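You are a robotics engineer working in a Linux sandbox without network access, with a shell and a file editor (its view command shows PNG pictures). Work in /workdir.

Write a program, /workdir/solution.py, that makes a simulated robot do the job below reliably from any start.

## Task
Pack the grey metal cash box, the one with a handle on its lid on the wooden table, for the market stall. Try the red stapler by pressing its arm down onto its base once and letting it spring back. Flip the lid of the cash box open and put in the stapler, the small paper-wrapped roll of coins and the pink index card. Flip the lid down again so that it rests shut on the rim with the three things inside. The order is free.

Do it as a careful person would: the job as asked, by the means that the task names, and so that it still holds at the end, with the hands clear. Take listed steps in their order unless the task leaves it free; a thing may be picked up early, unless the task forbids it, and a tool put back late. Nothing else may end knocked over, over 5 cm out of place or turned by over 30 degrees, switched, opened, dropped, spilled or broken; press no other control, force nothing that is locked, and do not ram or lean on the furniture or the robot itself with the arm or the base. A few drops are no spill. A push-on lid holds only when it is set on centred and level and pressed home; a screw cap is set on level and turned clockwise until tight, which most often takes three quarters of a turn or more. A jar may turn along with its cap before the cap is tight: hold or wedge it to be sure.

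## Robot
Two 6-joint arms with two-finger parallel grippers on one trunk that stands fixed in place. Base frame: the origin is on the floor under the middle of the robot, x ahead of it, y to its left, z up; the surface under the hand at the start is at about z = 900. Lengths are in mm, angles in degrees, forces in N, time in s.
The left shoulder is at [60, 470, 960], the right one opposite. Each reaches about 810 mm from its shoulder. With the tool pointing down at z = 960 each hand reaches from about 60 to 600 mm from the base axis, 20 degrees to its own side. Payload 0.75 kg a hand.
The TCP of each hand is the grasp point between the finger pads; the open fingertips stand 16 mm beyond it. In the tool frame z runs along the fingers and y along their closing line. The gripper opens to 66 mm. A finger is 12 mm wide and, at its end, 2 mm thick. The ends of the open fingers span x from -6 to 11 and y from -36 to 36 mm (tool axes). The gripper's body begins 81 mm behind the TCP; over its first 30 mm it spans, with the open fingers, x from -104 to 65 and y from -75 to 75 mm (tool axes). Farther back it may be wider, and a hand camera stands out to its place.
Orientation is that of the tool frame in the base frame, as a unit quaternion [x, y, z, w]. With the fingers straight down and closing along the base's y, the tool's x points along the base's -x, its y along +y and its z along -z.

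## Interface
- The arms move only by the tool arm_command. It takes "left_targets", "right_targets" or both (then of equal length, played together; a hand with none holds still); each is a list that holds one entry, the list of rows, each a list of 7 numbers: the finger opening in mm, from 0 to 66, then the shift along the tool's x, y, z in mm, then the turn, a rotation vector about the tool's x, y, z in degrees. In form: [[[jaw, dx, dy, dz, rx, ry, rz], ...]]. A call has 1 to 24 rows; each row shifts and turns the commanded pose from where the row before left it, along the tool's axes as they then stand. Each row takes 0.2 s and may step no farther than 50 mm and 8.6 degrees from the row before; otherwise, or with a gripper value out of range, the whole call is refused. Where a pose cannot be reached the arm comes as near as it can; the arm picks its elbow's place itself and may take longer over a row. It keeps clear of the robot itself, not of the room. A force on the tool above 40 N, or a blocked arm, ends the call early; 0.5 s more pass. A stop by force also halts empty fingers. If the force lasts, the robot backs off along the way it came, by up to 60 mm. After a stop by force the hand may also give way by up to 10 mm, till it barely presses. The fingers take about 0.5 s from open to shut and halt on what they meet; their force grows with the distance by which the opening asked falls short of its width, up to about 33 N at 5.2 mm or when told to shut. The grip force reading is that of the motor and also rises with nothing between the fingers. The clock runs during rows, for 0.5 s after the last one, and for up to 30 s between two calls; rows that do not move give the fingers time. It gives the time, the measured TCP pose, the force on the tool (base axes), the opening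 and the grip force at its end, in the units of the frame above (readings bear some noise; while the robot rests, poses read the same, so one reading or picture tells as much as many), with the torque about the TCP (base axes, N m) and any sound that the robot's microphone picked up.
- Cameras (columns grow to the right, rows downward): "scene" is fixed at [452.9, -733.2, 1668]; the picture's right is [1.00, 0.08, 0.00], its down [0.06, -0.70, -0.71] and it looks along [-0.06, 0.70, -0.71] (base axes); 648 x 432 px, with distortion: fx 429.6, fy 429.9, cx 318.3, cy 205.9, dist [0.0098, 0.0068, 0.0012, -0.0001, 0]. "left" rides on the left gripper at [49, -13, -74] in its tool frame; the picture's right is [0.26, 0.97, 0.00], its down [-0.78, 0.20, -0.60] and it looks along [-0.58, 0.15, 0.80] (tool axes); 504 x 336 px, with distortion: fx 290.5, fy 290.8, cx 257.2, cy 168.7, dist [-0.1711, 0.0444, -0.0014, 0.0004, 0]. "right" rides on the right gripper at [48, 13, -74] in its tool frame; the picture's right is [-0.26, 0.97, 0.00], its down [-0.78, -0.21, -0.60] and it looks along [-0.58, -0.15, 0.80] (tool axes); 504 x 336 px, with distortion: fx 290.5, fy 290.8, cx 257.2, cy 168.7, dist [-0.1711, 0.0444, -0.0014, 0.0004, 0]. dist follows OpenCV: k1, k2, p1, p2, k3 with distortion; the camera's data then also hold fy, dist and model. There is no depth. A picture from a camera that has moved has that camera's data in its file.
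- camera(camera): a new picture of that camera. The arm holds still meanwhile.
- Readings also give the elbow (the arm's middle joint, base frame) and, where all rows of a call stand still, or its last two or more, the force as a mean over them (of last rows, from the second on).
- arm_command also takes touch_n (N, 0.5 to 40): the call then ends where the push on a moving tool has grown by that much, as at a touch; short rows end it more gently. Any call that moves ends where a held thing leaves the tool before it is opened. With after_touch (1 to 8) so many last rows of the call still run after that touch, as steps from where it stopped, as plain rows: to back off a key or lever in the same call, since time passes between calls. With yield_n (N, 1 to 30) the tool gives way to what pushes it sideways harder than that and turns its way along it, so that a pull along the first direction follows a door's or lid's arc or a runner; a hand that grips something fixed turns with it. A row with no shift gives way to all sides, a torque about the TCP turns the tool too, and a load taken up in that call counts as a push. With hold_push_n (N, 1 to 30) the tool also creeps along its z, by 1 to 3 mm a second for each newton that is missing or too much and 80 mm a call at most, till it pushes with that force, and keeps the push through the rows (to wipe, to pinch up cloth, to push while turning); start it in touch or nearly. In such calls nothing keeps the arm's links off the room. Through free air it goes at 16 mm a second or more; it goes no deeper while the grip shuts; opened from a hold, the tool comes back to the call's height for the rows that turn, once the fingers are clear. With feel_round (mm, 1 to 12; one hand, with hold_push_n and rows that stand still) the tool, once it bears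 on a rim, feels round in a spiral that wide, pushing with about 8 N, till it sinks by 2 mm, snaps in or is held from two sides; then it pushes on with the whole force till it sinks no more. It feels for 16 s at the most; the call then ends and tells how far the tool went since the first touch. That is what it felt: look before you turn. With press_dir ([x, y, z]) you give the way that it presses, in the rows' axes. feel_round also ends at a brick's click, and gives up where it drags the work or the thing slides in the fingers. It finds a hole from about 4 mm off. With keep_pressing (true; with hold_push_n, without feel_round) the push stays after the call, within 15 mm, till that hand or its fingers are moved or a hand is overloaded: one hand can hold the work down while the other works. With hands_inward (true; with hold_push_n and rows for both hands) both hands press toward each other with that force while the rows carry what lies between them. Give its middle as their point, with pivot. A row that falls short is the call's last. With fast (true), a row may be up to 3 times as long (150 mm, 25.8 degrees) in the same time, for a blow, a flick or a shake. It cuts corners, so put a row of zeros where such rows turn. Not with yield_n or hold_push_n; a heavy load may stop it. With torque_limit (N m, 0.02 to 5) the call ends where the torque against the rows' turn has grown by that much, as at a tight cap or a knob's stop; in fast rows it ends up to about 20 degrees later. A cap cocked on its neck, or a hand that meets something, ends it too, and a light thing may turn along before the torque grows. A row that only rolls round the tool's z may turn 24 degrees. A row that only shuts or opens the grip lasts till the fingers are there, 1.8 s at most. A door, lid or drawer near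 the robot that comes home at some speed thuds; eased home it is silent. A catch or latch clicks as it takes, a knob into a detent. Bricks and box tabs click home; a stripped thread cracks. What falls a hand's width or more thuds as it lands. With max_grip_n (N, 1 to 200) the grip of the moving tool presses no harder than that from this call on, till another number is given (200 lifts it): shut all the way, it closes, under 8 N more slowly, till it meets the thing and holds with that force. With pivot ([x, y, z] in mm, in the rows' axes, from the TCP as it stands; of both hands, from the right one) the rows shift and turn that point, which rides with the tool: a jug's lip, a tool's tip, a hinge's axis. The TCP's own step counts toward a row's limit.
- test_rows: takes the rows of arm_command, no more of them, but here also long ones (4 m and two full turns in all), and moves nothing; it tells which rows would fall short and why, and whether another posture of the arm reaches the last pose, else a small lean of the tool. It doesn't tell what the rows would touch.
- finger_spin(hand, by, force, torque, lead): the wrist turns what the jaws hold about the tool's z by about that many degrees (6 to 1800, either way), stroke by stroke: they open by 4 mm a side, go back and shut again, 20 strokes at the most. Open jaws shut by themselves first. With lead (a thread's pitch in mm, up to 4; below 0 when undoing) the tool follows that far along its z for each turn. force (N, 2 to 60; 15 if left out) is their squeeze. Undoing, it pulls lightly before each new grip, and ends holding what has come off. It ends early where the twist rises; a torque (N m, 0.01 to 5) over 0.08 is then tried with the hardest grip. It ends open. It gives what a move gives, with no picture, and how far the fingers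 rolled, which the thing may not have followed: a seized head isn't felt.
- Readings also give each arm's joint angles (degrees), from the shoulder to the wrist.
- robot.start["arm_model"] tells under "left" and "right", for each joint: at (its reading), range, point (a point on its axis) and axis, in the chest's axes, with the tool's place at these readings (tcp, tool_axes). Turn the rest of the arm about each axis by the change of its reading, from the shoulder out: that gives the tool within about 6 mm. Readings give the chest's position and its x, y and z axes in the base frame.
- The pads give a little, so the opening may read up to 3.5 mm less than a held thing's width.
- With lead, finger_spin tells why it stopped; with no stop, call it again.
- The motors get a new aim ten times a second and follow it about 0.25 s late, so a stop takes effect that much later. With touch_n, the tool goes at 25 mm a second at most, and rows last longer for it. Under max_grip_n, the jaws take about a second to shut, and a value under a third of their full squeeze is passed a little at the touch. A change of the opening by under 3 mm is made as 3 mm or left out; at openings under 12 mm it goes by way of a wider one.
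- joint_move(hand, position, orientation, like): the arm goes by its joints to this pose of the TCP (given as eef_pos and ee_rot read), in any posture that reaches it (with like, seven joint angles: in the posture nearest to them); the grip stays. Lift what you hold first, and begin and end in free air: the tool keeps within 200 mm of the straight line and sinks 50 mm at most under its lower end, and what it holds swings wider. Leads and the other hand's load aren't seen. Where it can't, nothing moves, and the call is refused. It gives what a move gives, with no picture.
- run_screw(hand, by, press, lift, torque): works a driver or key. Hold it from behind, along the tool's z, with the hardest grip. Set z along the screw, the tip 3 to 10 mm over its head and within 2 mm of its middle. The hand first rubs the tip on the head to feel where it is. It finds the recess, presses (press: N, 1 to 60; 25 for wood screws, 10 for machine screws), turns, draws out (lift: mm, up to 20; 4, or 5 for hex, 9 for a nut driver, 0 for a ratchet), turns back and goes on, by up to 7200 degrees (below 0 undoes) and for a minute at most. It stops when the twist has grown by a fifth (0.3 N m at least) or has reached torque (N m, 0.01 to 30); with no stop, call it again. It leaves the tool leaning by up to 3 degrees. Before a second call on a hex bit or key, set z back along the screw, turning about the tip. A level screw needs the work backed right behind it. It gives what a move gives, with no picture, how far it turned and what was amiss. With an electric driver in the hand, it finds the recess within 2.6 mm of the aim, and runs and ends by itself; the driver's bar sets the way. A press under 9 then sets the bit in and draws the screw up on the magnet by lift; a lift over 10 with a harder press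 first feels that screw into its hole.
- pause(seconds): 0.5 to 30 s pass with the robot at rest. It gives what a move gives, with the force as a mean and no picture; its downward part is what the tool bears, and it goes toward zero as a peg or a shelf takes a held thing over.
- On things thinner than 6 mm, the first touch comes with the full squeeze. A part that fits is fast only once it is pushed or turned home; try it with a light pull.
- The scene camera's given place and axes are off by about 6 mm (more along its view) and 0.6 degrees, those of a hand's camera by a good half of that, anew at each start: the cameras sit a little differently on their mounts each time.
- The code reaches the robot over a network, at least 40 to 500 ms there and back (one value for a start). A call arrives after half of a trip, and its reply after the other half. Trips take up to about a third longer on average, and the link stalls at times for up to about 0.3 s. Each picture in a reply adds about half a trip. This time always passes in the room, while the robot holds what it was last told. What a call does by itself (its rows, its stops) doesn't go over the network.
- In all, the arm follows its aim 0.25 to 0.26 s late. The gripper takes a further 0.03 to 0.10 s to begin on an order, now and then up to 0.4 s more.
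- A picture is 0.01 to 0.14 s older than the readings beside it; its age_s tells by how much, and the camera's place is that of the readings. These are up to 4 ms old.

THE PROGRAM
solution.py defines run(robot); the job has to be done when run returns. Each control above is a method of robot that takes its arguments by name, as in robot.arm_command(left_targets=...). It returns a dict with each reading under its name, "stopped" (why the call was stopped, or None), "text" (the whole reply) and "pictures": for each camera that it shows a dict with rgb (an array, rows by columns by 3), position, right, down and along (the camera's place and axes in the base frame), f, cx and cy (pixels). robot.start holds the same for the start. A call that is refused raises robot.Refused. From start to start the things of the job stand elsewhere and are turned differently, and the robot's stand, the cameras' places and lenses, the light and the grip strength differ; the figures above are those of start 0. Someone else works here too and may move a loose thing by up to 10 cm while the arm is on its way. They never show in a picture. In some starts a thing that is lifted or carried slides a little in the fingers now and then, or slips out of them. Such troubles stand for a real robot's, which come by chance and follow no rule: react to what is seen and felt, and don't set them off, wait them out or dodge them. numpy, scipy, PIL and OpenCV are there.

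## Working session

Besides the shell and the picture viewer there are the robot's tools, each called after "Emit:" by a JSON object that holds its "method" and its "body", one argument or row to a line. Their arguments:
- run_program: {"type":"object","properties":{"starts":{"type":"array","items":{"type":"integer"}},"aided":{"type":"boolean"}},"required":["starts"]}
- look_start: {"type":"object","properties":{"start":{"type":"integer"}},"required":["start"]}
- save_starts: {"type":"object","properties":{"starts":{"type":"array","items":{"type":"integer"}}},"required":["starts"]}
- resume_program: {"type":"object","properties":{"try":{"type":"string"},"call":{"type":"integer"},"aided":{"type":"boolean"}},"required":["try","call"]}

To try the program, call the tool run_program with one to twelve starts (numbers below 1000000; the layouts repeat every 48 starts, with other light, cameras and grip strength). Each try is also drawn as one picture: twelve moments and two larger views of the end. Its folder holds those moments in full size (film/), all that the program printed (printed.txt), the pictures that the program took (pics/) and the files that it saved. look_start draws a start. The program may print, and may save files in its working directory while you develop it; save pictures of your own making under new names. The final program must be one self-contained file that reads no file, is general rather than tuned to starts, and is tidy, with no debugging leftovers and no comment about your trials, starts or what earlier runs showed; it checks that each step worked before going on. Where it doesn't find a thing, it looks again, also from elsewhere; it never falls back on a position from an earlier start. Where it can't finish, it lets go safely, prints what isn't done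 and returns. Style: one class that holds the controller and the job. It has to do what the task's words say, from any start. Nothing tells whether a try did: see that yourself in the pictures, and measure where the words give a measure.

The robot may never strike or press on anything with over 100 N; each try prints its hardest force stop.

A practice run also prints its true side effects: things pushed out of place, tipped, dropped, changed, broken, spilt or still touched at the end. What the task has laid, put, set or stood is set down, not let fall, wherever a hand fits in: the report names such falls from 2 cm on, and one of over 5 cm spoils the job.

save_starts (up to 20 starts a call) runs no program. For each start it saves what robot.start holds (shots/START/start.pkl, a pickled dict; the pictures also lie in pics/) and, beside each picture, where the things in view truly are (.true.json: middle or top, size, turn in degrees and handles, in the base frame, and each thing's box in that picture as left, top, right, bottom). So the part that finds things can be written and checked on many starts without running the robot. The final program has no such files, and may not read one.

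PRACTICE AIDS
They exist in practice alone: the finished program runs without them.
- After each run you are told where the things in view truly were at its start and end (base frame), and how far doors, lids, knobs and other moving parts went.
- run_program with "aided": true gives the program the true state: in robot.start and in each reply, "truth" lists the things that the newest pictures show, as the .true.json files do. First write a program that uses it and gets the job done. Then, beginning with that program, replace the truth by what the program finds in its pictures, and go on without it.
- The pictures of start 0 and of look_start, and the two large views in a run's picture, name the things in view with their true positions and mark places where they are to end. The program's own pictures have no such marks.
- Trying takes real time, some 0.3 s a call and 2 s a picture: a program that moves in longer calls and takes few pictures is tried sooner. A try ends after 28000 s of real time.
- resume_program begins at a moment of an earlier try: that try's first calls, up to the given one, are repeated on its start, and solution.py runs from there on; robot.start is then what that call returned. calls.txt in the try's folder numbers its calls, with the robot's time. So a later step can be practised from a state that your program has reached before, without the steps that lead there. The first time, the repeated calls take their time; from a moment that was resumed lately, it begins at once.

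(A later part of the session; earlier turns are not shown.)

```bash
cd /workdir; ls; wc -l parts/*
```

```text
__pycache__
exp
parts
pics
runs
shots
solution.py
src
start0
tools
view
   186 parts/a_base.py
    28 parts/b_class.py
    77 parts/c_shapes.py
    55 parts/d_kin.py
   347 parts/e_vision.py
   153 parts/f_motion.py
   140 parts/g_room.py
   246 parts/h_look.py
   208 parts/i_things.py
   113 parts/j_card.py
   250 parts/k_lid.py
    82 parts/l_job.py
  1885 total
```

```bash
cd /workdir; cat parts/a_base.py parts/b_class.py parts/c_shapes.py
```

```text
"""Pack the cash box: try the stapler, open the lid, put the three things in and shut it.

Lengths are in mm and angles in degrees. Poses are 4 x 4 matrices, and the geometry
helpers take whole stacks of them, so that many candidate motions are rated at once.
"""
from collections import Counter
from contextlib import contextmanager
from functools import partial
from types import SimpleNamespace

import cv2
import numpy as np
from scipy.ndimage import maximum_filter
from scipy.spatial.transform import Rotation

X, Y, Z = 0, 1, 2
TABLE, BOARD = 900.0, 19.0

# The arm, as six joints: waist, shoulder, elbow, forearm roll, wrist pitch, tool roll.
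UPPER_ARM, FOREARM, HAND, CRANK = 305.9, 300.0, 199.7, 11.31
JOINT_LOW = np.array([-110.0, -65, 47, -166, 16, -162])
JOINT_HIGH = np.array([110.0, 63, 162, 166, 118, 162])
JOINT_EASE = np.array([14, 14, 21, 14, 14, 14])
JOINT_RESERVE = np.array([10, 5, 10, 6, 6, 8])
DEAD_BAND = np.array([0.12, 0.15, 0.2, 0.35, 0.35, 0.6])
FRICTION = np.array([0.15, 0.1, 0.1, 0.2, 0.25, 0.2])
LOAD_FRICTION = np.array([0, 0.1, 0.07, 0, 0, 0])
SAG = np.array([0, 0.14, 0.1, 0, 0, 0])
TIP = 16.0
OPEN = 66.0
FINGER = np.array([(x, y, z) for xs, y, z in (((-2.2, 7.8), 0, 16), ((-2.2, 7.8), 1.7, 16),
                                              ((-10.3, 12.1), 2.1, -8), ((-11, 12.8), 11.6, -8)) for x in xs])

# The things. The box's y points to its front, the stapler's x to its nose.
BOX, STAPLER, COINS, CARD, STAMP, PRESS = "cash box", "stapler", "coin roll", "index card", "stamp", "badge press"
PACKED = (CARD, COINS, STAPLER)
BOX_FLOOR = 4.0
HINGE_Y, HINGE_Z, LID_OPEN = -86.0, 54.0, 105.0
LID_BLOCKS = [((0, 0, 78), (120, 79, 4)), ((0, 82, 65), (124, 2, 11)), ((0, -82, 65), (124, 2, 11)),
              ((123, 0, 65), (2, 83, 11)), ((-123, 0, 65), (2, 83, 11)), ((0, 0, 85), (47, 5, 5))]
LID_TOP = 81.5

# The motions: jaw openings, widths of what is held, and the bounds of the values that are planned.
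LIFT, BACK_OFF, AMPLE, CARD_INSIDE, CIRCLE, MOST_TRIES = 70.0, 55.0, 15.0, 15.0, 17.0, 10
GRIPS = {STAPLER: SimpleNamespace(taking=56, leaving=44, widths=(27, 40), bounds=[(-15, 15), (-42, 42), (0, 0), (0, 1)]),
         COINS: SimpleNamespace(taking=37, leaving=33, widths=(19, 29), bounds=[(-10, 10), (-38, 38), (-24, 24), (0, 1)]),
         CARD: SimpleNamespace(taking=56, leaving=13, widths=(0.6, 5))}
PINCH = [(6, 40), (-65, 65), (-70, 70), (12, 24), (0, 1)]
LAYING = [(-50, 50), (-32, 32), (-200, 200), (26, 45)]
FLICK = [(-42, 42), (15, 22), (-55, 55), (5, 35), (0, 1)]
PULL = [(-95, 95), (-50, 50), (18, 30), (-50, 50), (-12, 30), (0, 1)]
FLICK_MARKS = [(0, 211, 6), (0, 186, -32), (0, 167, -32), (0, 163, 125), (0, 150, 41),
               (35, 158, -3), (55, 158, -3), (75, 158, -3), (96, 158, -3)]
GIVING_UP_MARKS = [(0, 168, 24), (0, 186, 0)]
PULL_ANGLES = np.array([LID_OPEN, LID_OPEN, 88, 70])
LOWERING_MARKS = [(68, 158, 3), (50, 156, -1), (30, 156, -3), (12, 158, -3), (3, 162, -3), (1, 182, -2), (1, 215, 15)]


def turn(axis, degrees):
    """Rotation about a coordinate axis."""
    angle = np.radians(degrees)
    i, j = (axis + 1) % 3, (axis + 2) % 3
    pose = np.zeros(np.shape(angle) + (4, 4))
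    pose[..., 3, 3] = pose[..., axis, axis] = 1
    pose[..., i, i] = pose[..., j, j] = np.cos(angle)
    pose[..., j, i] = np.sin(angle)
    pose[..., i, j] = -np.sin(angle)
    return pose


def shift(x=0.0, y=0.0, z=0.0):
    """Translation."""
    pose = np.zeros(np.broadcast(x, y, z).shape + (4, 4)) + np.eye(4)
    pose[..., X, 3], pose[..., Y, 3], pose[..., Z, 3] = x, y, z
    return pose


def motion(step):
    """Pose of a step given as a translation followed by a rotation vector."""
    step = np.asarray(step, float)
    pose = shift(step[..., 0], step[..., 1], step[..., 2])
    pose[..., :3, :3] = Rotation.from_rotvec(np.radians(step[..., 3:])).as_matrix()
    return pose


def step_between(first, second):
    """The step, in the axes of the first pose, that leads to the second."""
    change = inverse(first) @ second
    return np.r_[change[:3, 3], np.degrees(Rotation.from_matrix(change[:3, :3]).as_rotvec())]


def inverse(pose):
    result = np.zeros_like(pose)
    result[..., :3, :3] = np.swapaxes(pose[..., :3, :3], -1, -2)
    result[..., :3, 3:] = -result[..., :3, :3] @ pose[..., :3, 3:]
    result[..., 3, 3] = 1
    return result


def apply(pose, points):
    return points @ np.swapaxes(pose[..., :3, :3], -1, -2) + pose[..., None, :3, 3]


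def aimed(azimuth, tilt, roll):
    """Tool orientation: tilted from straight down toward an azimuth, then rolled."""
    return turn(Z, azimuth) @ turn(Y, 180 - tilt) @ turn(Z, roll)


def lying(x, y, yaw, height=0.0):
    """Pose of a thing that lies on the table."""
    return shift(x, y, TABLE + height) @ turn(Z, yaw)


def place_in(pose):
    """The x, y and yaw of a pose."""
    return np.array([pose[X, 3], pose[Y, 3], bearing(pose[Y, X], pose[X, X])])


def downward(pitch, roll, flip):
    """Tool orientation near straight down, closing along y, and turned end for end where flip is over a half."""
    return turn(X, roll) @ turn(Y, 180 + pitch) @ turn(Z, 180 * np.round(flip))


def sidelong(azimuth, dip, flip):
    """Tool orientation that dips below the level, with one finger over the other."""
    return aimed(azimuth, 90 - dip, 180 * np.round(flip) - 90)


def tips(back=0.0, aside=0.0):
    """The TCP as seen from between the fingertips, drawn back and moved along the closing line."""
    return shift(-2.8, aside, -TIP - back)


def stacked(*poses):
    return np.stack(np.broadcast_arrays(*poses), -3)


def columns(*values):
    """Trial values, made ready to be combined with the marks of a motion."""
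    return [np.asarray(value)[..., None] for value in values]


def hinged(angle):
    """Turns points of the box's frame along with its lid."""
    return shift(0, HINGE_Y, HINGE_Z) @ turn(X, angle) @ shift(0, -HINGE_Y, -HINGE_Z)


def wrapped(degrees, period=360):
    return (degrees + period / 2) % period - period / 2


def bearing(y, x):
    return np.degrees(np.arctan2(y, x))


def rounded_outline(half_x, half_y, z, radius=8.0):
    """Corner points of a level rectangle with rounded corners."""
    angles = np.radians(np.arange(4)[:, None] * 90 + [0, 45, 90])
    x = np.array([[1], [-1], [-1], [1]]) * (half_x - radius) + radius * np.cos(angles)
    y = np.array([[1], [1], [-1], [-1]]) * (half_y - radius) + radius * np.sin(angles)
    return np.stack([x.ravel(), y.ravel(), np.full(12, float(z))], -1)


def border_probes(half_x, half_y, z, gap, spacing):
    """Probes (x, y, z, weight) just inside and just outside a level rectangle."""
    probes = []
    for sign in (1, -1):
        for offset, weight in ((-gap, 1), (gap, -1)):
            for x in np.linspace(gap - half_x, half_x - gap, int(2 * half_x / spacing) + 2)[1:-1]:
                probes.append((x, sign * (half_y + offset), z, weight))
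            for y in np.linspace(gap - half_y, half_y - gap, int(2 * half_y / spacing) + 2)[1:-1]:
                probes.append((sign * (half_x + offset), y, z, weight))
    return probes


def line_probes(half_x, half_y, z):
    """Probes (x, y, z, weight) on a level rectangle: 1 where it runs along x, -1 where along y."""
    xs, ys = (np.linspace(-half, half, int(half / 6) + 2)[1:-1] for half in (half_x, half_y))
    return [probe for sign in (1, -1)
            for probe in [(x, sign * half_y, z, 1) for x in xs] + [(sign * half_x, y, z, -1) for y in ys]]


class Setback(Exception):
    """A step did not work out; the reason is its message."""


class CashBoxPacker:
    """Controls the two arms, one at a time, and does the job with them."""

    def __init__(self, robot):
        self.robot = robot
        self.random = np.random.default_rng(0)
        self.things = self.build_things()
        self.arms = {name: SimpleNamespace(name=name, shoulder=np.array([60.0, y, 960.0]), jaw=OPEN, load=None,
                                           heading=np.ones(6), bias=np.zeros((2, 6)))
                     for name, y in (("left", 470), ("right", -470))}
        self.wood = {}
        self.heard = ""
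        self.pressed = False
        self.packed = {}
        self.lid = 0.0
        self.latched = True
        self.flick_strength, self.dark_enough = 149, 0.72
        self.box_home = np.zeros(3)
        self.swept = []
        self.edge = None
        self.left_end, self.right_end = 170.0, -440.0
        self.tray_side = -1200.0
        self.start_estimate()
        self.note(robot.start)
        for arm in self.arms.values():
            arm.home = arm.read
            arm.sight = self.make_view(arm.name, robot.start["pictures"][arm.name])

    # ---------------------------------------------------------------- shapes

    @staticmethod
    def build_things():
        """What the things look like: colour, convex parts, search probes and symmetry."""
        body = np.vstack([rounded_outline(119.2, 78.2, 0.5), rounded_outline(125, 84, 52.5)])
        lid = np.vstack([rounded_outline(125 - inset, 84 - inset, z)
                         for inset, z in ((0, 53), (2, 74), (7, 77), (18, 81.5))])
        stations = ((-70, 15.8, 27.6, 39.5), (-40, 17.2, 33.3, 47.2), (0, 17.5, 36.3, 54.5),
                    (40, 17.6, 44.9, 57.1), (66, 14.7, 45.9, 55.4))
        cap = np.array([(x, side * y, z) for x, w, low, top in stations for side in (1, -1)
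                        for y, z in ((w, low), (w, top - 6), (w - 3, top - 2), (w - 9, top))])
        cap_probes = [(x, y, z, weight) for x, z in ((-55, 38), (-30, 44), (0, 48), (25, 51), (50, 51))
                      for y, weight in ((-7, 1), (7, 1), (-31, -1), (31, -1))]
        cap_probes += [(-62, 0, 38, 2), (-84, 0, 38, -2), (59, 0, 51, 2), (80, 0, 51, -2)]
        around = np.radians(np.arange(0, 360, 30))
        roll = np.array([(x, 12.5 * np.sin(a), 12.5 + 12.5 * np.cos(a)) for x in (-35, 35) for a in around])
        band_probes = [(side * x, y, z, weight) for side in (1, -1)
                       for y, z in ((-9.5, 20.5), (-5, 24), (0, 24), (5, 24), (9.5, 20.5))
                       for x, weight in ((28.5, 1), (19, -0.5), (38, -0.3))]
        band_probes += [(x, y, 20.5, -0.5) for x in (-28.5, 28.5) for y in (-22, 22)]
        stamp = np.vstack([rounded_outline(31, 16, 1), rounded_outline(16, 16, 78)])
        stamp_probes = [(x, 0, 18, 1) for x in (-24, -15, 15, 24)] + [(0, 0, 35, 1), (0, 0, 50, 1)]
        stamp_probes += [(8 * np.sin(a), 8 * np.cos(a), 62, 1) for a in around[::2]]
        stamp_probes += [(48 * np.sin(a), 34 * np.cos(a), z, -0.5) for a in around for z in (8, 62)]
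        press_probes = [(x, y, 18, 1) for x in (-52, -42) for y in (-44, -22, 0, 22, 44)]
        press_probes += [(x, y, 18, 1) for x in (-25, 0) for y in (-44, 44)]
        press_probes += [(-76, y, 18, -1) for y in (-40, 0, 40)] + [(x, y, 18, -1) for x in (-50, -25) for y in (-68, 68)]

        upright = [(side * x, y, z, weight) for side in (1, -1) for y, z in ((-102, 90), (-114, 135), (-126, 180))
                   for x, weight in ((117, 1), (135, -1))]

        walls = [((0, y, 27), (124, 5, 26)) for y in (-79, 79)]
        walls += [((x, 0, 27), (5, 83, 26)) for x in (-120, 120)]
        stapler_balls = [(x, 0, z, 19) for x, top in ((-57, 22), (-20, 33), (20, 38), (57, 38)) for z in (19, top)]
        card_balls = [(x, y, 1, 1) for x in np.linspace(-63, 63, 5) for y in (-37, 0, 37)]
        box_balls = [(x, y, 30, 16) for x, y, _, inside in border_probes(125, 84, 0, 8, 22) if inside > 0]
        roll_balls = [(x, 0, 12.5, 12.5) for x in (-24, 0, 24)]

        def thing(balls=(), period=180, blur=3.0, zone=((440, -30), (180, 560)), **looks):
            return SimpleNamespace(balls=np.array(balls), period=period, blur=blur, zone=zone, found=False, **looks)

        return {
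            CARD: thing(colour="pink", sure=0.4, parts=[rounded_outline(63.5, 38, 1, 0.1)],
                        probes=border_probes(63.5, 38, 1, 4, 14),
                        blocks=[((0, 0, 0.5), (63.5, 38, 0.5))], balls=card_balls),
            STAPLER: thing(colour="red", sure=0.45, parts=[cap], probes=cap_probes, period=360, blur=5.0,
                           blocks=[((0, 0, 28.5), (75, 19, 28.5))], balls=stapler_balls),
            BOX: thing(colour="cool", sure=0.3, parts=[body, lid], zone=((540, -100), (220, 290)),
                       blocks=walls, balls=box_balls + [(x, y, 30, 16) for x in (-117, 117) for y in (-76, 76)],
                       probes={0: border_probes(121, 80, 12, 6, 22) + border_probes(122, 81, 74, 5, 22),
                               LID_OPEN: border_probes(121, 80, 12, 6, 22) + border_probes(125, 84, 52, 5, 22) + upright},
                       lines={0: line_probes(125, 84, 53) + line_probes(122, 81, 75) + line_probes(48, 3, 85),
                              LID_OPEN: line_probes(124, 83, 53) + [(x, -129, 218, 1) for x in range(-108, 109, 24)]}),
            COINS: thing(colour="orange", sure=0.35, parts=[roll], probes=band_probes, blur=1.0,
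                         blocks=[((0, 0, 12.5), (35, 13, 12.5))], balls=roll_balls),
            STAMP: thing(colour="brown", sure=0.3, parts=[stamp], probes=stamp_probes, zone=((400, -380), (120, 300)),
                         blocks=[((0, 0, 43), (36, 36, 42))]),
            PRESS: thing(colour="red", sure=0.25, parts=[rounded_outline(60, 55, 18)], probes=press_probes, period=1,
                         zone=((755, -300), (90, 300)), blocks=[((60, 0, 15), (125, 60, 15)), ((90, 0, 250), (120, 50, 250))]),
        }

    @staticmethod
    def hand_balls(jaw):
        """Balls (x, y, z, radius) in the tool's frame that fill the gripper and the wrist."""
        balls = []
        for z, half_width, thickness in ((14.5, 5.5, 3), (8, 7, 5), (0, 9, 8), (-10, 12, 12), (-22, 16, 17),
                                         (-36, 22, 23), (-52, 28, 28), (-68, 22, 26)):
            radius = thickness / 2
            middle = np.interp(z, [-12, 16], [0, 2.8])
            balls += [(middle + x * (half_width - radius), y * (jaw / 2 + radius), z, radius)
                      for x in (-1, 1) for y in (-1, 1)]
        balls += [(x, y, -91, 18) for x in (-8, 8) for y in (-62, -37, -12, 12, 37, 62)]
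        balls += [(50, -13, -84, 17), (50, 13, -84, 17), (-50, 0, -124, 22), (-84, -13, -118, 25),
                  (-84, 13, -118, 25), (0, 0, -128, 36), (0, 0, -164, 42), (0, 0, -HAND, 48)]
        return np.array(balls)
```

```bash
cd /workdir; cat parts/d_kin.py parts/f_motion.py parts/g_room.py
```

```text
    # ------------------------------------------------------------ kinematics

    @staticmethod
    def links(arm, joints):
        """Frames at the shoulder, the elbow, the wrist (before and after its pitch) and the TCP."""
        waist, shoulder, elbow, roll, pitch, spin = np.moveaxis(joints, -1, 0)
        upper = shift(*arm.shoulder) @ turn(Z, waist) @ turn(Y, shoulder + CRANK)
        fore = upper @ shift(z=UPPER_ARM) @ turn(Y, elbow - CRANK)
        wrist = fore @ shift(z=FOREARM) @ turn(Z, roll)
        hand = wrist @ turn(Y, pitch)
        return upper, fore, wrist, hand, hand @ shift(z=HAND) @ turn(Z, spin)

    def tool_at(self, arm, joints):
        return self.links(arm, joints)[-1]

    @staticmethod
    def joints_for(arm, pose):
        """Joint angles for a tool pose. Out of reach, the elbow's angle sinks below its range."""
        wrist = pose[..., :3, 3] - HAND * pose[..., :3, Z] - arm.shoulder
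        waist = bearing(wrist[..., Y], wrist[..., X])
        distance = np.linalg.norm(wrist, axis=-1)
        cosine = (distance ** 2 - UPPER_ARM ** 2 - FOREARM ** 2) / (2 * UPPER_ARM * FOREARM)
        bend = np.arccos(np.clip(cosine, -1, 1))
        rise = (bearing(np.hypot(wrist[..., X], wrist[..., Y]), wrist[..., Z])
                - bearing(FOREARM * np.sin(bend), UPPER_ARM + FOREARM * np.cos(bend)))
        bend = np.degrees(bend)
        rest = turn(Y, -rise - bend) @ turn(Z, -waist) @ pose
        beyond = np.maximum(distance - UPPER_ARM - FOREARM, 0)
        return np.stack([waist, rise - CRANK, bend + CRANK - beyond / 2, bearing(rest[..., Y, Z], rest[..., X, Z]),
                         np.degrees(np.arccos(np.clip(rest[..., Z, Z], -1, 1))),
                         bearing(rest[..., Z, Y], -rest[..., Z, X])], -1)

    def weight_torques(self, arm, joints):
        """Rough torque (N m) of the arm's own weight about each joint."""
        upper, fore, wrist, hand, _ = self.links(arm, joints)
        masses = np.array([0.8, 0.8, 0.25, 0.8])
        centres = np.array([(frame @ shift(z=z))[:3, 3]
                            for frame, z in ((upper, UPPER_ARM / 2), (fore, FOREARM / 2), (wrist, 0), (hand, 85))])
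        torques = np.zeros(6)
        for joint, (frame, axis) in enumerate(((upper, Y), (fore, Y), (wrist, Z), (wrist, Y))):
            moment = masses[joint:] @ np.cross(centres[joint:] - frame[:3, 3], [0, 0, -9.81e-3])
            torques[joint + 1] = moment @ frame[:3, axis]
        return torques

    def joint_errors(self, arm, torques, state):
        """How far the joints truly stand from their readings: an offset and a sag under weight."""
        return state[..., self.slots[arm.name, "offset"]] + state[..., self.slots[arm.name, "sag"]] * torques

    def arm_balls(self, arm, joints, balls):
        """Centres and radii of the hand's balls and of some along the forearm."""
        _, fore, _, _, tool = self.links(arm, joints)
        along = np.array([(0, 0, z) for z in np.linspace(0, FOREARM, 7)[:-1]])
        centres = np.concatenate([apply(tool, balls[:, :3]), apply(fore, along)], -2)
        return centres, np.r_[balls[:, 3], np.full(len(along), 48.0)]

    # ---------------------------------------------------------------- moving
    # Goals are true joint angles. The commands add the joints' estimated errors, their
    # friction and sag, and a bias that is learned from where the arm comes to rest.

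    def note(self, reply):
        self.heard += str(reply.get("heard", ""))
        for arm in self.arms.values():
            arm.measured = shift(*reply[arm.name + "_eef_pos"])
            arm.measured[:3, :3] = Rotation.from_quat(reply[arm.name + "_ee_rot"]).as_matrix()
            arm.read = self.joints_for(arm, arm.measured)
            arm.width = reply[arm.name + "_grip_width"]

    def true_joints(self, arm):
        return arm.read + self.joint_errors(arm, self.weight_torques(arm, arm.read), self.state)

    def tool(self, arm):
        return self.tool_at(arm, self.true_joints(arm))

    def anchor(self, arm):
        """Make the commanded pose, which all rows start from, a known one."""
        arm.command = arm.measured
        self.note(self.robot.joint_move(hand=arm.name, position=arm.command[:3, 3].tolist(),
                                        orientation=Rotation.from_matrix(arm.command[:3, :3]).as_quat().tolist()))
        arm.goal = self.true_joints(arm)

    def send(self, arm, poses, fast=False):
        """Command tool poses, in rows of an allowed length."""
        rows = []
        for pose in poses:
            step = step_between(arm.command, pose)
            length = max(np.linalg.norm(step[:3]) / 49.9, np.linalg.norm(step[3:]) / 8.3) / (3 if fast else 1)
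            for left in range(int(length) + 1, 0, -1):
                step = step_between(arm.command, pose) / left
                rows.append([float(arm.jaw)] + step.tolist())
                arm.command = arm.command @ motion(step)
        for first in range(0, len(rows), 24):
            reply = self.robot.arm_command(**{arm.name + "_targets": [rows[first:first + 24]]}, fast=fast)
            self.note(reply)
            if reply["stopped"]:
                arm.command, arm.goal = arm.measured, self.true_joints(arm)
                if "measured" not in reply["stopped"]:
                    self.anchor(arm)
                raise Setback(reply["stopped"])

    def drive(self, arm, path, free=True):
        """Go through joint positions. In touch with something (not free), the misses teach nothing."""
        reference = self.true_joints(arm) if free else arm.goal
        commands = []
        for joints in path:
            moving = abs(joints - reference) > DEAD_BAND
            arm.heading = np.where(moving, np.sign(joints - reference), arm.heading)
            reference = np.where(moving | ((joints - reference) * arm.heading > 0), joints, reference)
            torques = self.weight_torques(arm, joints)
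            lag = (SAG * torques - (FRICTION + LOAD_FRICTION * abs(torques)) * arm.heading
                   + np.where(arm.heading > 0, *arm.bias))
            commands.append(self.tool_at(arm, joints - self.joint_errors(arm, torques, self.state) - lag))
        self.send(arm, commands)
        arm.goal = path[-1]
        if free:
            miss = np.clip(self.true_joints(arm) - arm.goal, -0.9, 0.9)
            arm.bias += np.where(miss * arm.heading < 0, 0.8, 0.4) * miss * [arm.heading > 0, arm.heading < 0]

    @staticmethod
    def eased(count):
        """Shares of a move's way, with short last steps."""
        return np.r_[np.arange(1, count), count - 0.5, count - 0.2, count] / count

    def glide(self, arm, poses, pace=20.0, free=True):
        """Go through one or more tool poses on straight lines, by about pace mm a row."""
        poses, last, way = np.reshape(poses, (-1, 4, 4)), self.tool_at(arm, arm.goal), []
        for number, pose in enumerate(poses, 1):
            step = step_between(last, pose)
            count = int(max(np.linalg.norm(step[:3]) / pace, np.linalg.norm(step[3:]) / 5)) + 1
            shares = self.eased(count) if number == len(poses) else np.arange(1, count + 1) / count
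            way.extend(last @ motion(shares[:, None] * step))
            last = pose
        path = self.joints_for(arm, np.array(way))
        if ((path < JOINT_LOW - JOINT_RESERVE) | (path > JOINT_HIGH + JOINT_RESERVE)).any():
            raise Setback("the way is out of reach")
        self.drive(arm, path, free)

    def settle(self, arm, tolerance=1.5):
        """Correct what is left between the goal and where the tool rests."""
        for _ in range(3):
            if np.linalg.norm((self.tool(arm) - self.tool_at(arm, arm.goal))[:3, 3]) < tolerance:
                return
            self.drive(arm, [arm.goal] * 2)

    def sink(self, arm, most, lag=5.0):
        """Lower the tool in short steps until something holds it up by a lag. Tells whether something does."""
        for _ in range(int(most / 3)):
            before = self.tool(arm)[Z, 3]
            goal = shift(z=-3) @ self.tool_at(arm, arm.goal)
            self.glide(arm, goal, free=False)
            height = self.tool(arm)[Z, 3]
            if height - goal[Z, 3] > lag and before - height < 1.5:
                return True
        return False

    def set_jaw(self, arm, opening):
        if opening != arm.jaw:
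            arm.jaw = opening
            self.send(arm, [arm.command] * 2)

    def grip(self, arm, name, widths):
        self.set_jaw(arm, 0)
        if not widths[0] <= arm.width <= widths[1]:
            raise Setback(f"the fingers missed the {name}")

    def back_off(self, arm):
        """Draw the tool back along its fingers, or straight up where the arm cannot do that."""
        tool = self.tool(arm)
        if self.attempt(partial(self.glide, arm, tool @ shift(z=-40), free=False)):
            self.glide(arm, shift(z=40) @ tool, free=False)

    def travel(self, arm, target):
        """Go to joint angles through free air, by a detour where the straight way is not clear."""
        start = self.true_joints(arm)
        jaw = max(arm.jaw, arm.width)
        shares = np.linspace(0, 1, 13)[:, None]

        def gaps(paths):
            return self.gaps(arm, paths, jaw, self.blocks(self.lid), load=self.load_balls(arm))

        ends = gaps(np.array([start, target]))
        wanted = np.minimum(ends[0] + 120 * shares[:, 0], ends[1] + 120 * (1 - shares[:, 0])).clip(None, 15) - 3

        def bent(shares, *bulge):
            bulge = np.stack(bulge, -1)[..., None, :]
            return (start + shares * (target - start) + bulge[..., :6] * np.sin(np.pi * shares)
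                    + bulge[..., 6:] * np.sin(2 * np.pi * shares))

        def recipe(*bulge):
            paths = bent(shares, *bulge)
            inside = np.minimum(paths - JOINT_LOW, JOINT_HIGH - paths) + JOINT_RESERVE
            return [inside / 2, (gaps(paths) - wanted) / 3], np.square(bulge).sum(0) / 1000

        bulge = np.zeros(12)
        if (gaps(bent(shares, *bulge)) < wanted).any():
            bulge = self.best([self.optimise(recipe, [(-45, 45)] * 6 + [(-20, 20)] * 6, 300)], "no clear way").values
        tools = self.tool_at(arm, bent(shares, *bulge))
        steps = np.array([step_between(*pair) for pair in zip(tools, tools[1:])])
        rows = np.maximum(np.linalg.norm(steps[:, :3], axis=1) / 36, np.linalg.norm(steps[:, 3:], axis=1) / 7)
        rows = np.r_[0, np.cumsum(rows + 1e-6)]
        marks = np.interp(self.eased(int(rows[-1]) + 1) * rows[-1], rows, shares[:, 0])
        self.drive(arm, bent(marks[:, None], *bulge))

    def take_turn(self, arm):
        """Park the other arm, so that this one has the table to itself."""
        for other in self.arms.values():
            if other is not arm and abs(other.read - other.home).max() > 8:
                self.travel(other, other.home)

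    # -------------------------------------------------------------- planning
    # A recipe turns a batch of trial values into slacks and a dislike. A slack under 0
    # rules a trial out; from 1 on it is comfortable.

    def blocks(self, lid, without=()):
        """Boxes that the arms keep clear of: name, pose and half sizes."""
        near, far = (self.edge, self.edge) if self.edge else (280, 400)
        fixed = [("table", (near, 1400), (-1200, 1200), (400, TABLE)),
                 ("stand", (-500, 195), (-700, 700), (400, 835)),
                 ("tray", (near + 190, 1400), (self.tray_side, 1200), (400, TABLE + 28)),
                 ("scales", (near + 20, 1400), (-1200, self.right_end), (400, TABLE + 22)),
                 ("binder", (near + 385, 1400), (self.tray_side, 1200), (400, 1800)),
                 ("wall", (near + (500 if self.things[PRESS].found else 385), 1400), (-1200, 1200), (400, 1800)),
                 ("shelves", (near + 150, 1400), (self.left_end, 1200), (400, 2000))]
        fixed += [("arm base", (0, 120), (y - 60, y + 60), (400, 1010)) for y in (470, -470)]
        if not self.edge:
            fixed.append(("unseen", (near, 1400), (-1200, 1200), (400, TABLE + 150)))
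        blocks = [(name, shift(*np.mean(spans, 1)), np.ptp(spans, axis=1) / 2) for name, *spans in fixed]
        for name, thing in self.things.items():
            if thing.found and name not in without:
                pose = self.pose_of(name)
                blocks += [(name, pose @ shift(*middle), half) for middle, half in thing.blocks]
                if name == BOX:
                    blocks.append(("floor", pose, (119, 78, BOX_FLOOR)))
                    blocks += [(other, pose @ inside @ shift(*middle), half)
                               for other, inside in self.packed.items() for middle, half in self.things[other].blocks]
                    pose = pose @ hinged(lid)
                    blocks += [("lid", pose @ shift(*middle), half) for middle, half in LID_BLOCKS]
        return [block for block in blocks if block[0] not in without]

    @contextmanager
    def supposing(self, place):
        """Plan as if the box stood at another place."""
        true_place, self.state[self.slots[BOX]] = self.place_of(BOX), place
        try:
            yield
        finally:
            self.state[self.slots[BOX]] = true_place

    def load_balls(self, arm):
        """The balls of what the arm carries, in the tool's frame."""
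        if arm.load is None:
            return np.zeros((0, 4))
        balls = self.things[arm.load].balls
        return np.c_[apply(arm.grip, balls[:, :3]), balls[:, 3]]

    @staticmethod
    def distances(points, pose, half):
        """How far points lie outside a box (below 0: inside)."""
        to_box = inverse(pose).astype(np.float32)
        local = to_box[:3, :3] @ points.reshape(-1, 3).T
        local += to_box[:3, 3:]
        np.abs(local, out=local)
        local -= np.float32(half)[:, None]
        inside = np.minimum(local.max(0), 0)
        np.maximum(local, 0, out=local)
        return (inside + np.sqrt(np.einsum("ij,ij->j", local, local))).reshape(points.shape[:-1])

    def gaps(self, arm, joints, jaw, blocks, touch=None, load=np.zeros((0, 4))):
        """The least room around the arm, beyond a margin that grows away from the fingertips.

        touch tells, by a block's name, up to how many mm from their tips the fingers may touch it.
        """
        balls = self.hand_balls(jaw)
        centres, radii = self.arm_balls(arm, joints, np.vstack([balls, load]))
        depths = np.r_[TIP - balls[:, Z], np.full(len(radii) - len(balls), 300)]
        depths[len(balls):len(balls) + len(load)] = 45
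        radii = radii + np.interp(depths, [0, 110, 300], [1, 5, 12])
        self.swept.append((centres, radii))
        trials = np.moveaxis(centres.astype(np.float32), (-2, -3), (0, 1)).reshape(len(radii), joints.shape[-2], -1, 3)
        trials, radii = np.ascontiguousarray(trials), np.float32(radii)[:, None]
        middles = trials.mean(2)
        reaches = np.sqrt(np.square(trials - middles[:, :, None]).sum(-1).max(2)) + radii
        rooms = np.full(trials.shape[:-1], AMPLE, np.float32)
        for name, pose, half in blocks:
            near = self.distances(middles, pose, half) < reaches + AMPLE
            near &= depths[:, None] >= (touch or {}).get(name, 0)
            rooms[near] = np.minimum(rooms[near], self.distances(trials[near], pose, half) - (radii * near)[near, None])
        return rooms.min(0).T.reshape(joints.shape[:-1])

    def slacks(self, arm, poses, jaw, blocks, touch=None):
        """Slacks of a run of tool poses: joint ranges, joint jumps and room."""
        joints = self.joints_for(arm, poses)
        inside = np.minimum(joints - JOINT_LOW, JOINT_HIGH - joints) / JOINT_EASE
        jumps = (70 - abs(np.diff(joints, axis=-2))) / 25
        near = inside.min((-2, -1)) > -1
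        room = np.full(len(joints), -2.0)
        if near.any():
            room[near] = self.gaps(arm, joints[near], jaw, blocks, touch).min(-1) / 10
        return [inside.min(-2), jumps.min((-2, -1), initial=1), room]

    def thing_slack(self, name, poses, blocks, margin=0.0):
        """Slack of the room around a thing that is moved through poses, apart from what it lies on."""
        balls = self.things[name].balls
        centres = apply(poses, balls[:, :3]).astype(np.float32)
        self.swept.append((centres, balls[:, 3] + margin))
        rooms = [(self.distances(centres, pose, half) - balls[:, 3] - margin).min((-2, -1))
                 for block, pose, half in blocks if block not in ("table", "floor", "stand", CARD)]
        return np.min(rooms, 0, initial=12) / 12

    def optimise(self, recipe, bounds, count=500):
        """Breed the best values within bounds. The plan also holds the balls that its motions sweep."""
        low, high = np.array(bounds, float).T
        values = self.random.uniform(low, high, (3 * count, len(low)))
        for spread in np.geomspace(0.3, 0.012, 7 + len(low)):
            self.swept = []
            slacks, dislike = recipe(*values.T)
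            slacks = np.hstack([np.reshape(slack, (len(values), -1)) for slack in slacks])
            costs = (np.clip(1 - slacks, 0, 1) ** 2 + 8 * np.maximum(0.25 - slacks, 0) + 3 * (slacks < 0)).sum(1) + dislike
            order = np.argsort(costs)[:count // 20]
            plan = SimpleNamespace(values=values[order[0]], cost=costs[order[0]], slack=slacks[order[0]].min())
            values = np.repeat(values[order], 20, axis=0)
            changed, crossed = self.random.random((2, *values.shape)) < [[[min(3 / len(low), 0.5)]], [[0.15]]]
            changed[::20] = crossed[::20] = False
            values = np.where(crossed, self.random.permutation(values), values)
            values = np.clip(values + changed * self.random.normal(size=values.shape) * spread * (high - low), low, high)
        self.swept = []
        recipe(*plan.values[:, None])
        plan.swept = [np.c_[centres.reshape(-1, 3), np.resize(radii, centres.size // 3)] for centres, radii in self.swept]
        return plan

    def plans(self, recipe, bounds):
        """The best plan of each arm that has one, for a recipe that takes the arm first."""
        plans = []
        for arm in self.arms.values():
            plans.append(self.optimise(partial(recipe, arm), bounds))
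            plans[-1].arm = arm
        return [plan for plan in plans if plan.slack >= 0]

    @staticmethod
    def best(plans, complaint="there is no way"):
        plans = [plan for plan in plans if plan.slack >= 0]
        if not plans:
            raise Setback(complaint)
        return min(plans, key=lambda plan: plan.cost)

    @staticmethod
    def least_cost(plans):
        return min((plan.cost for plan in plans), default=np.inf)
```

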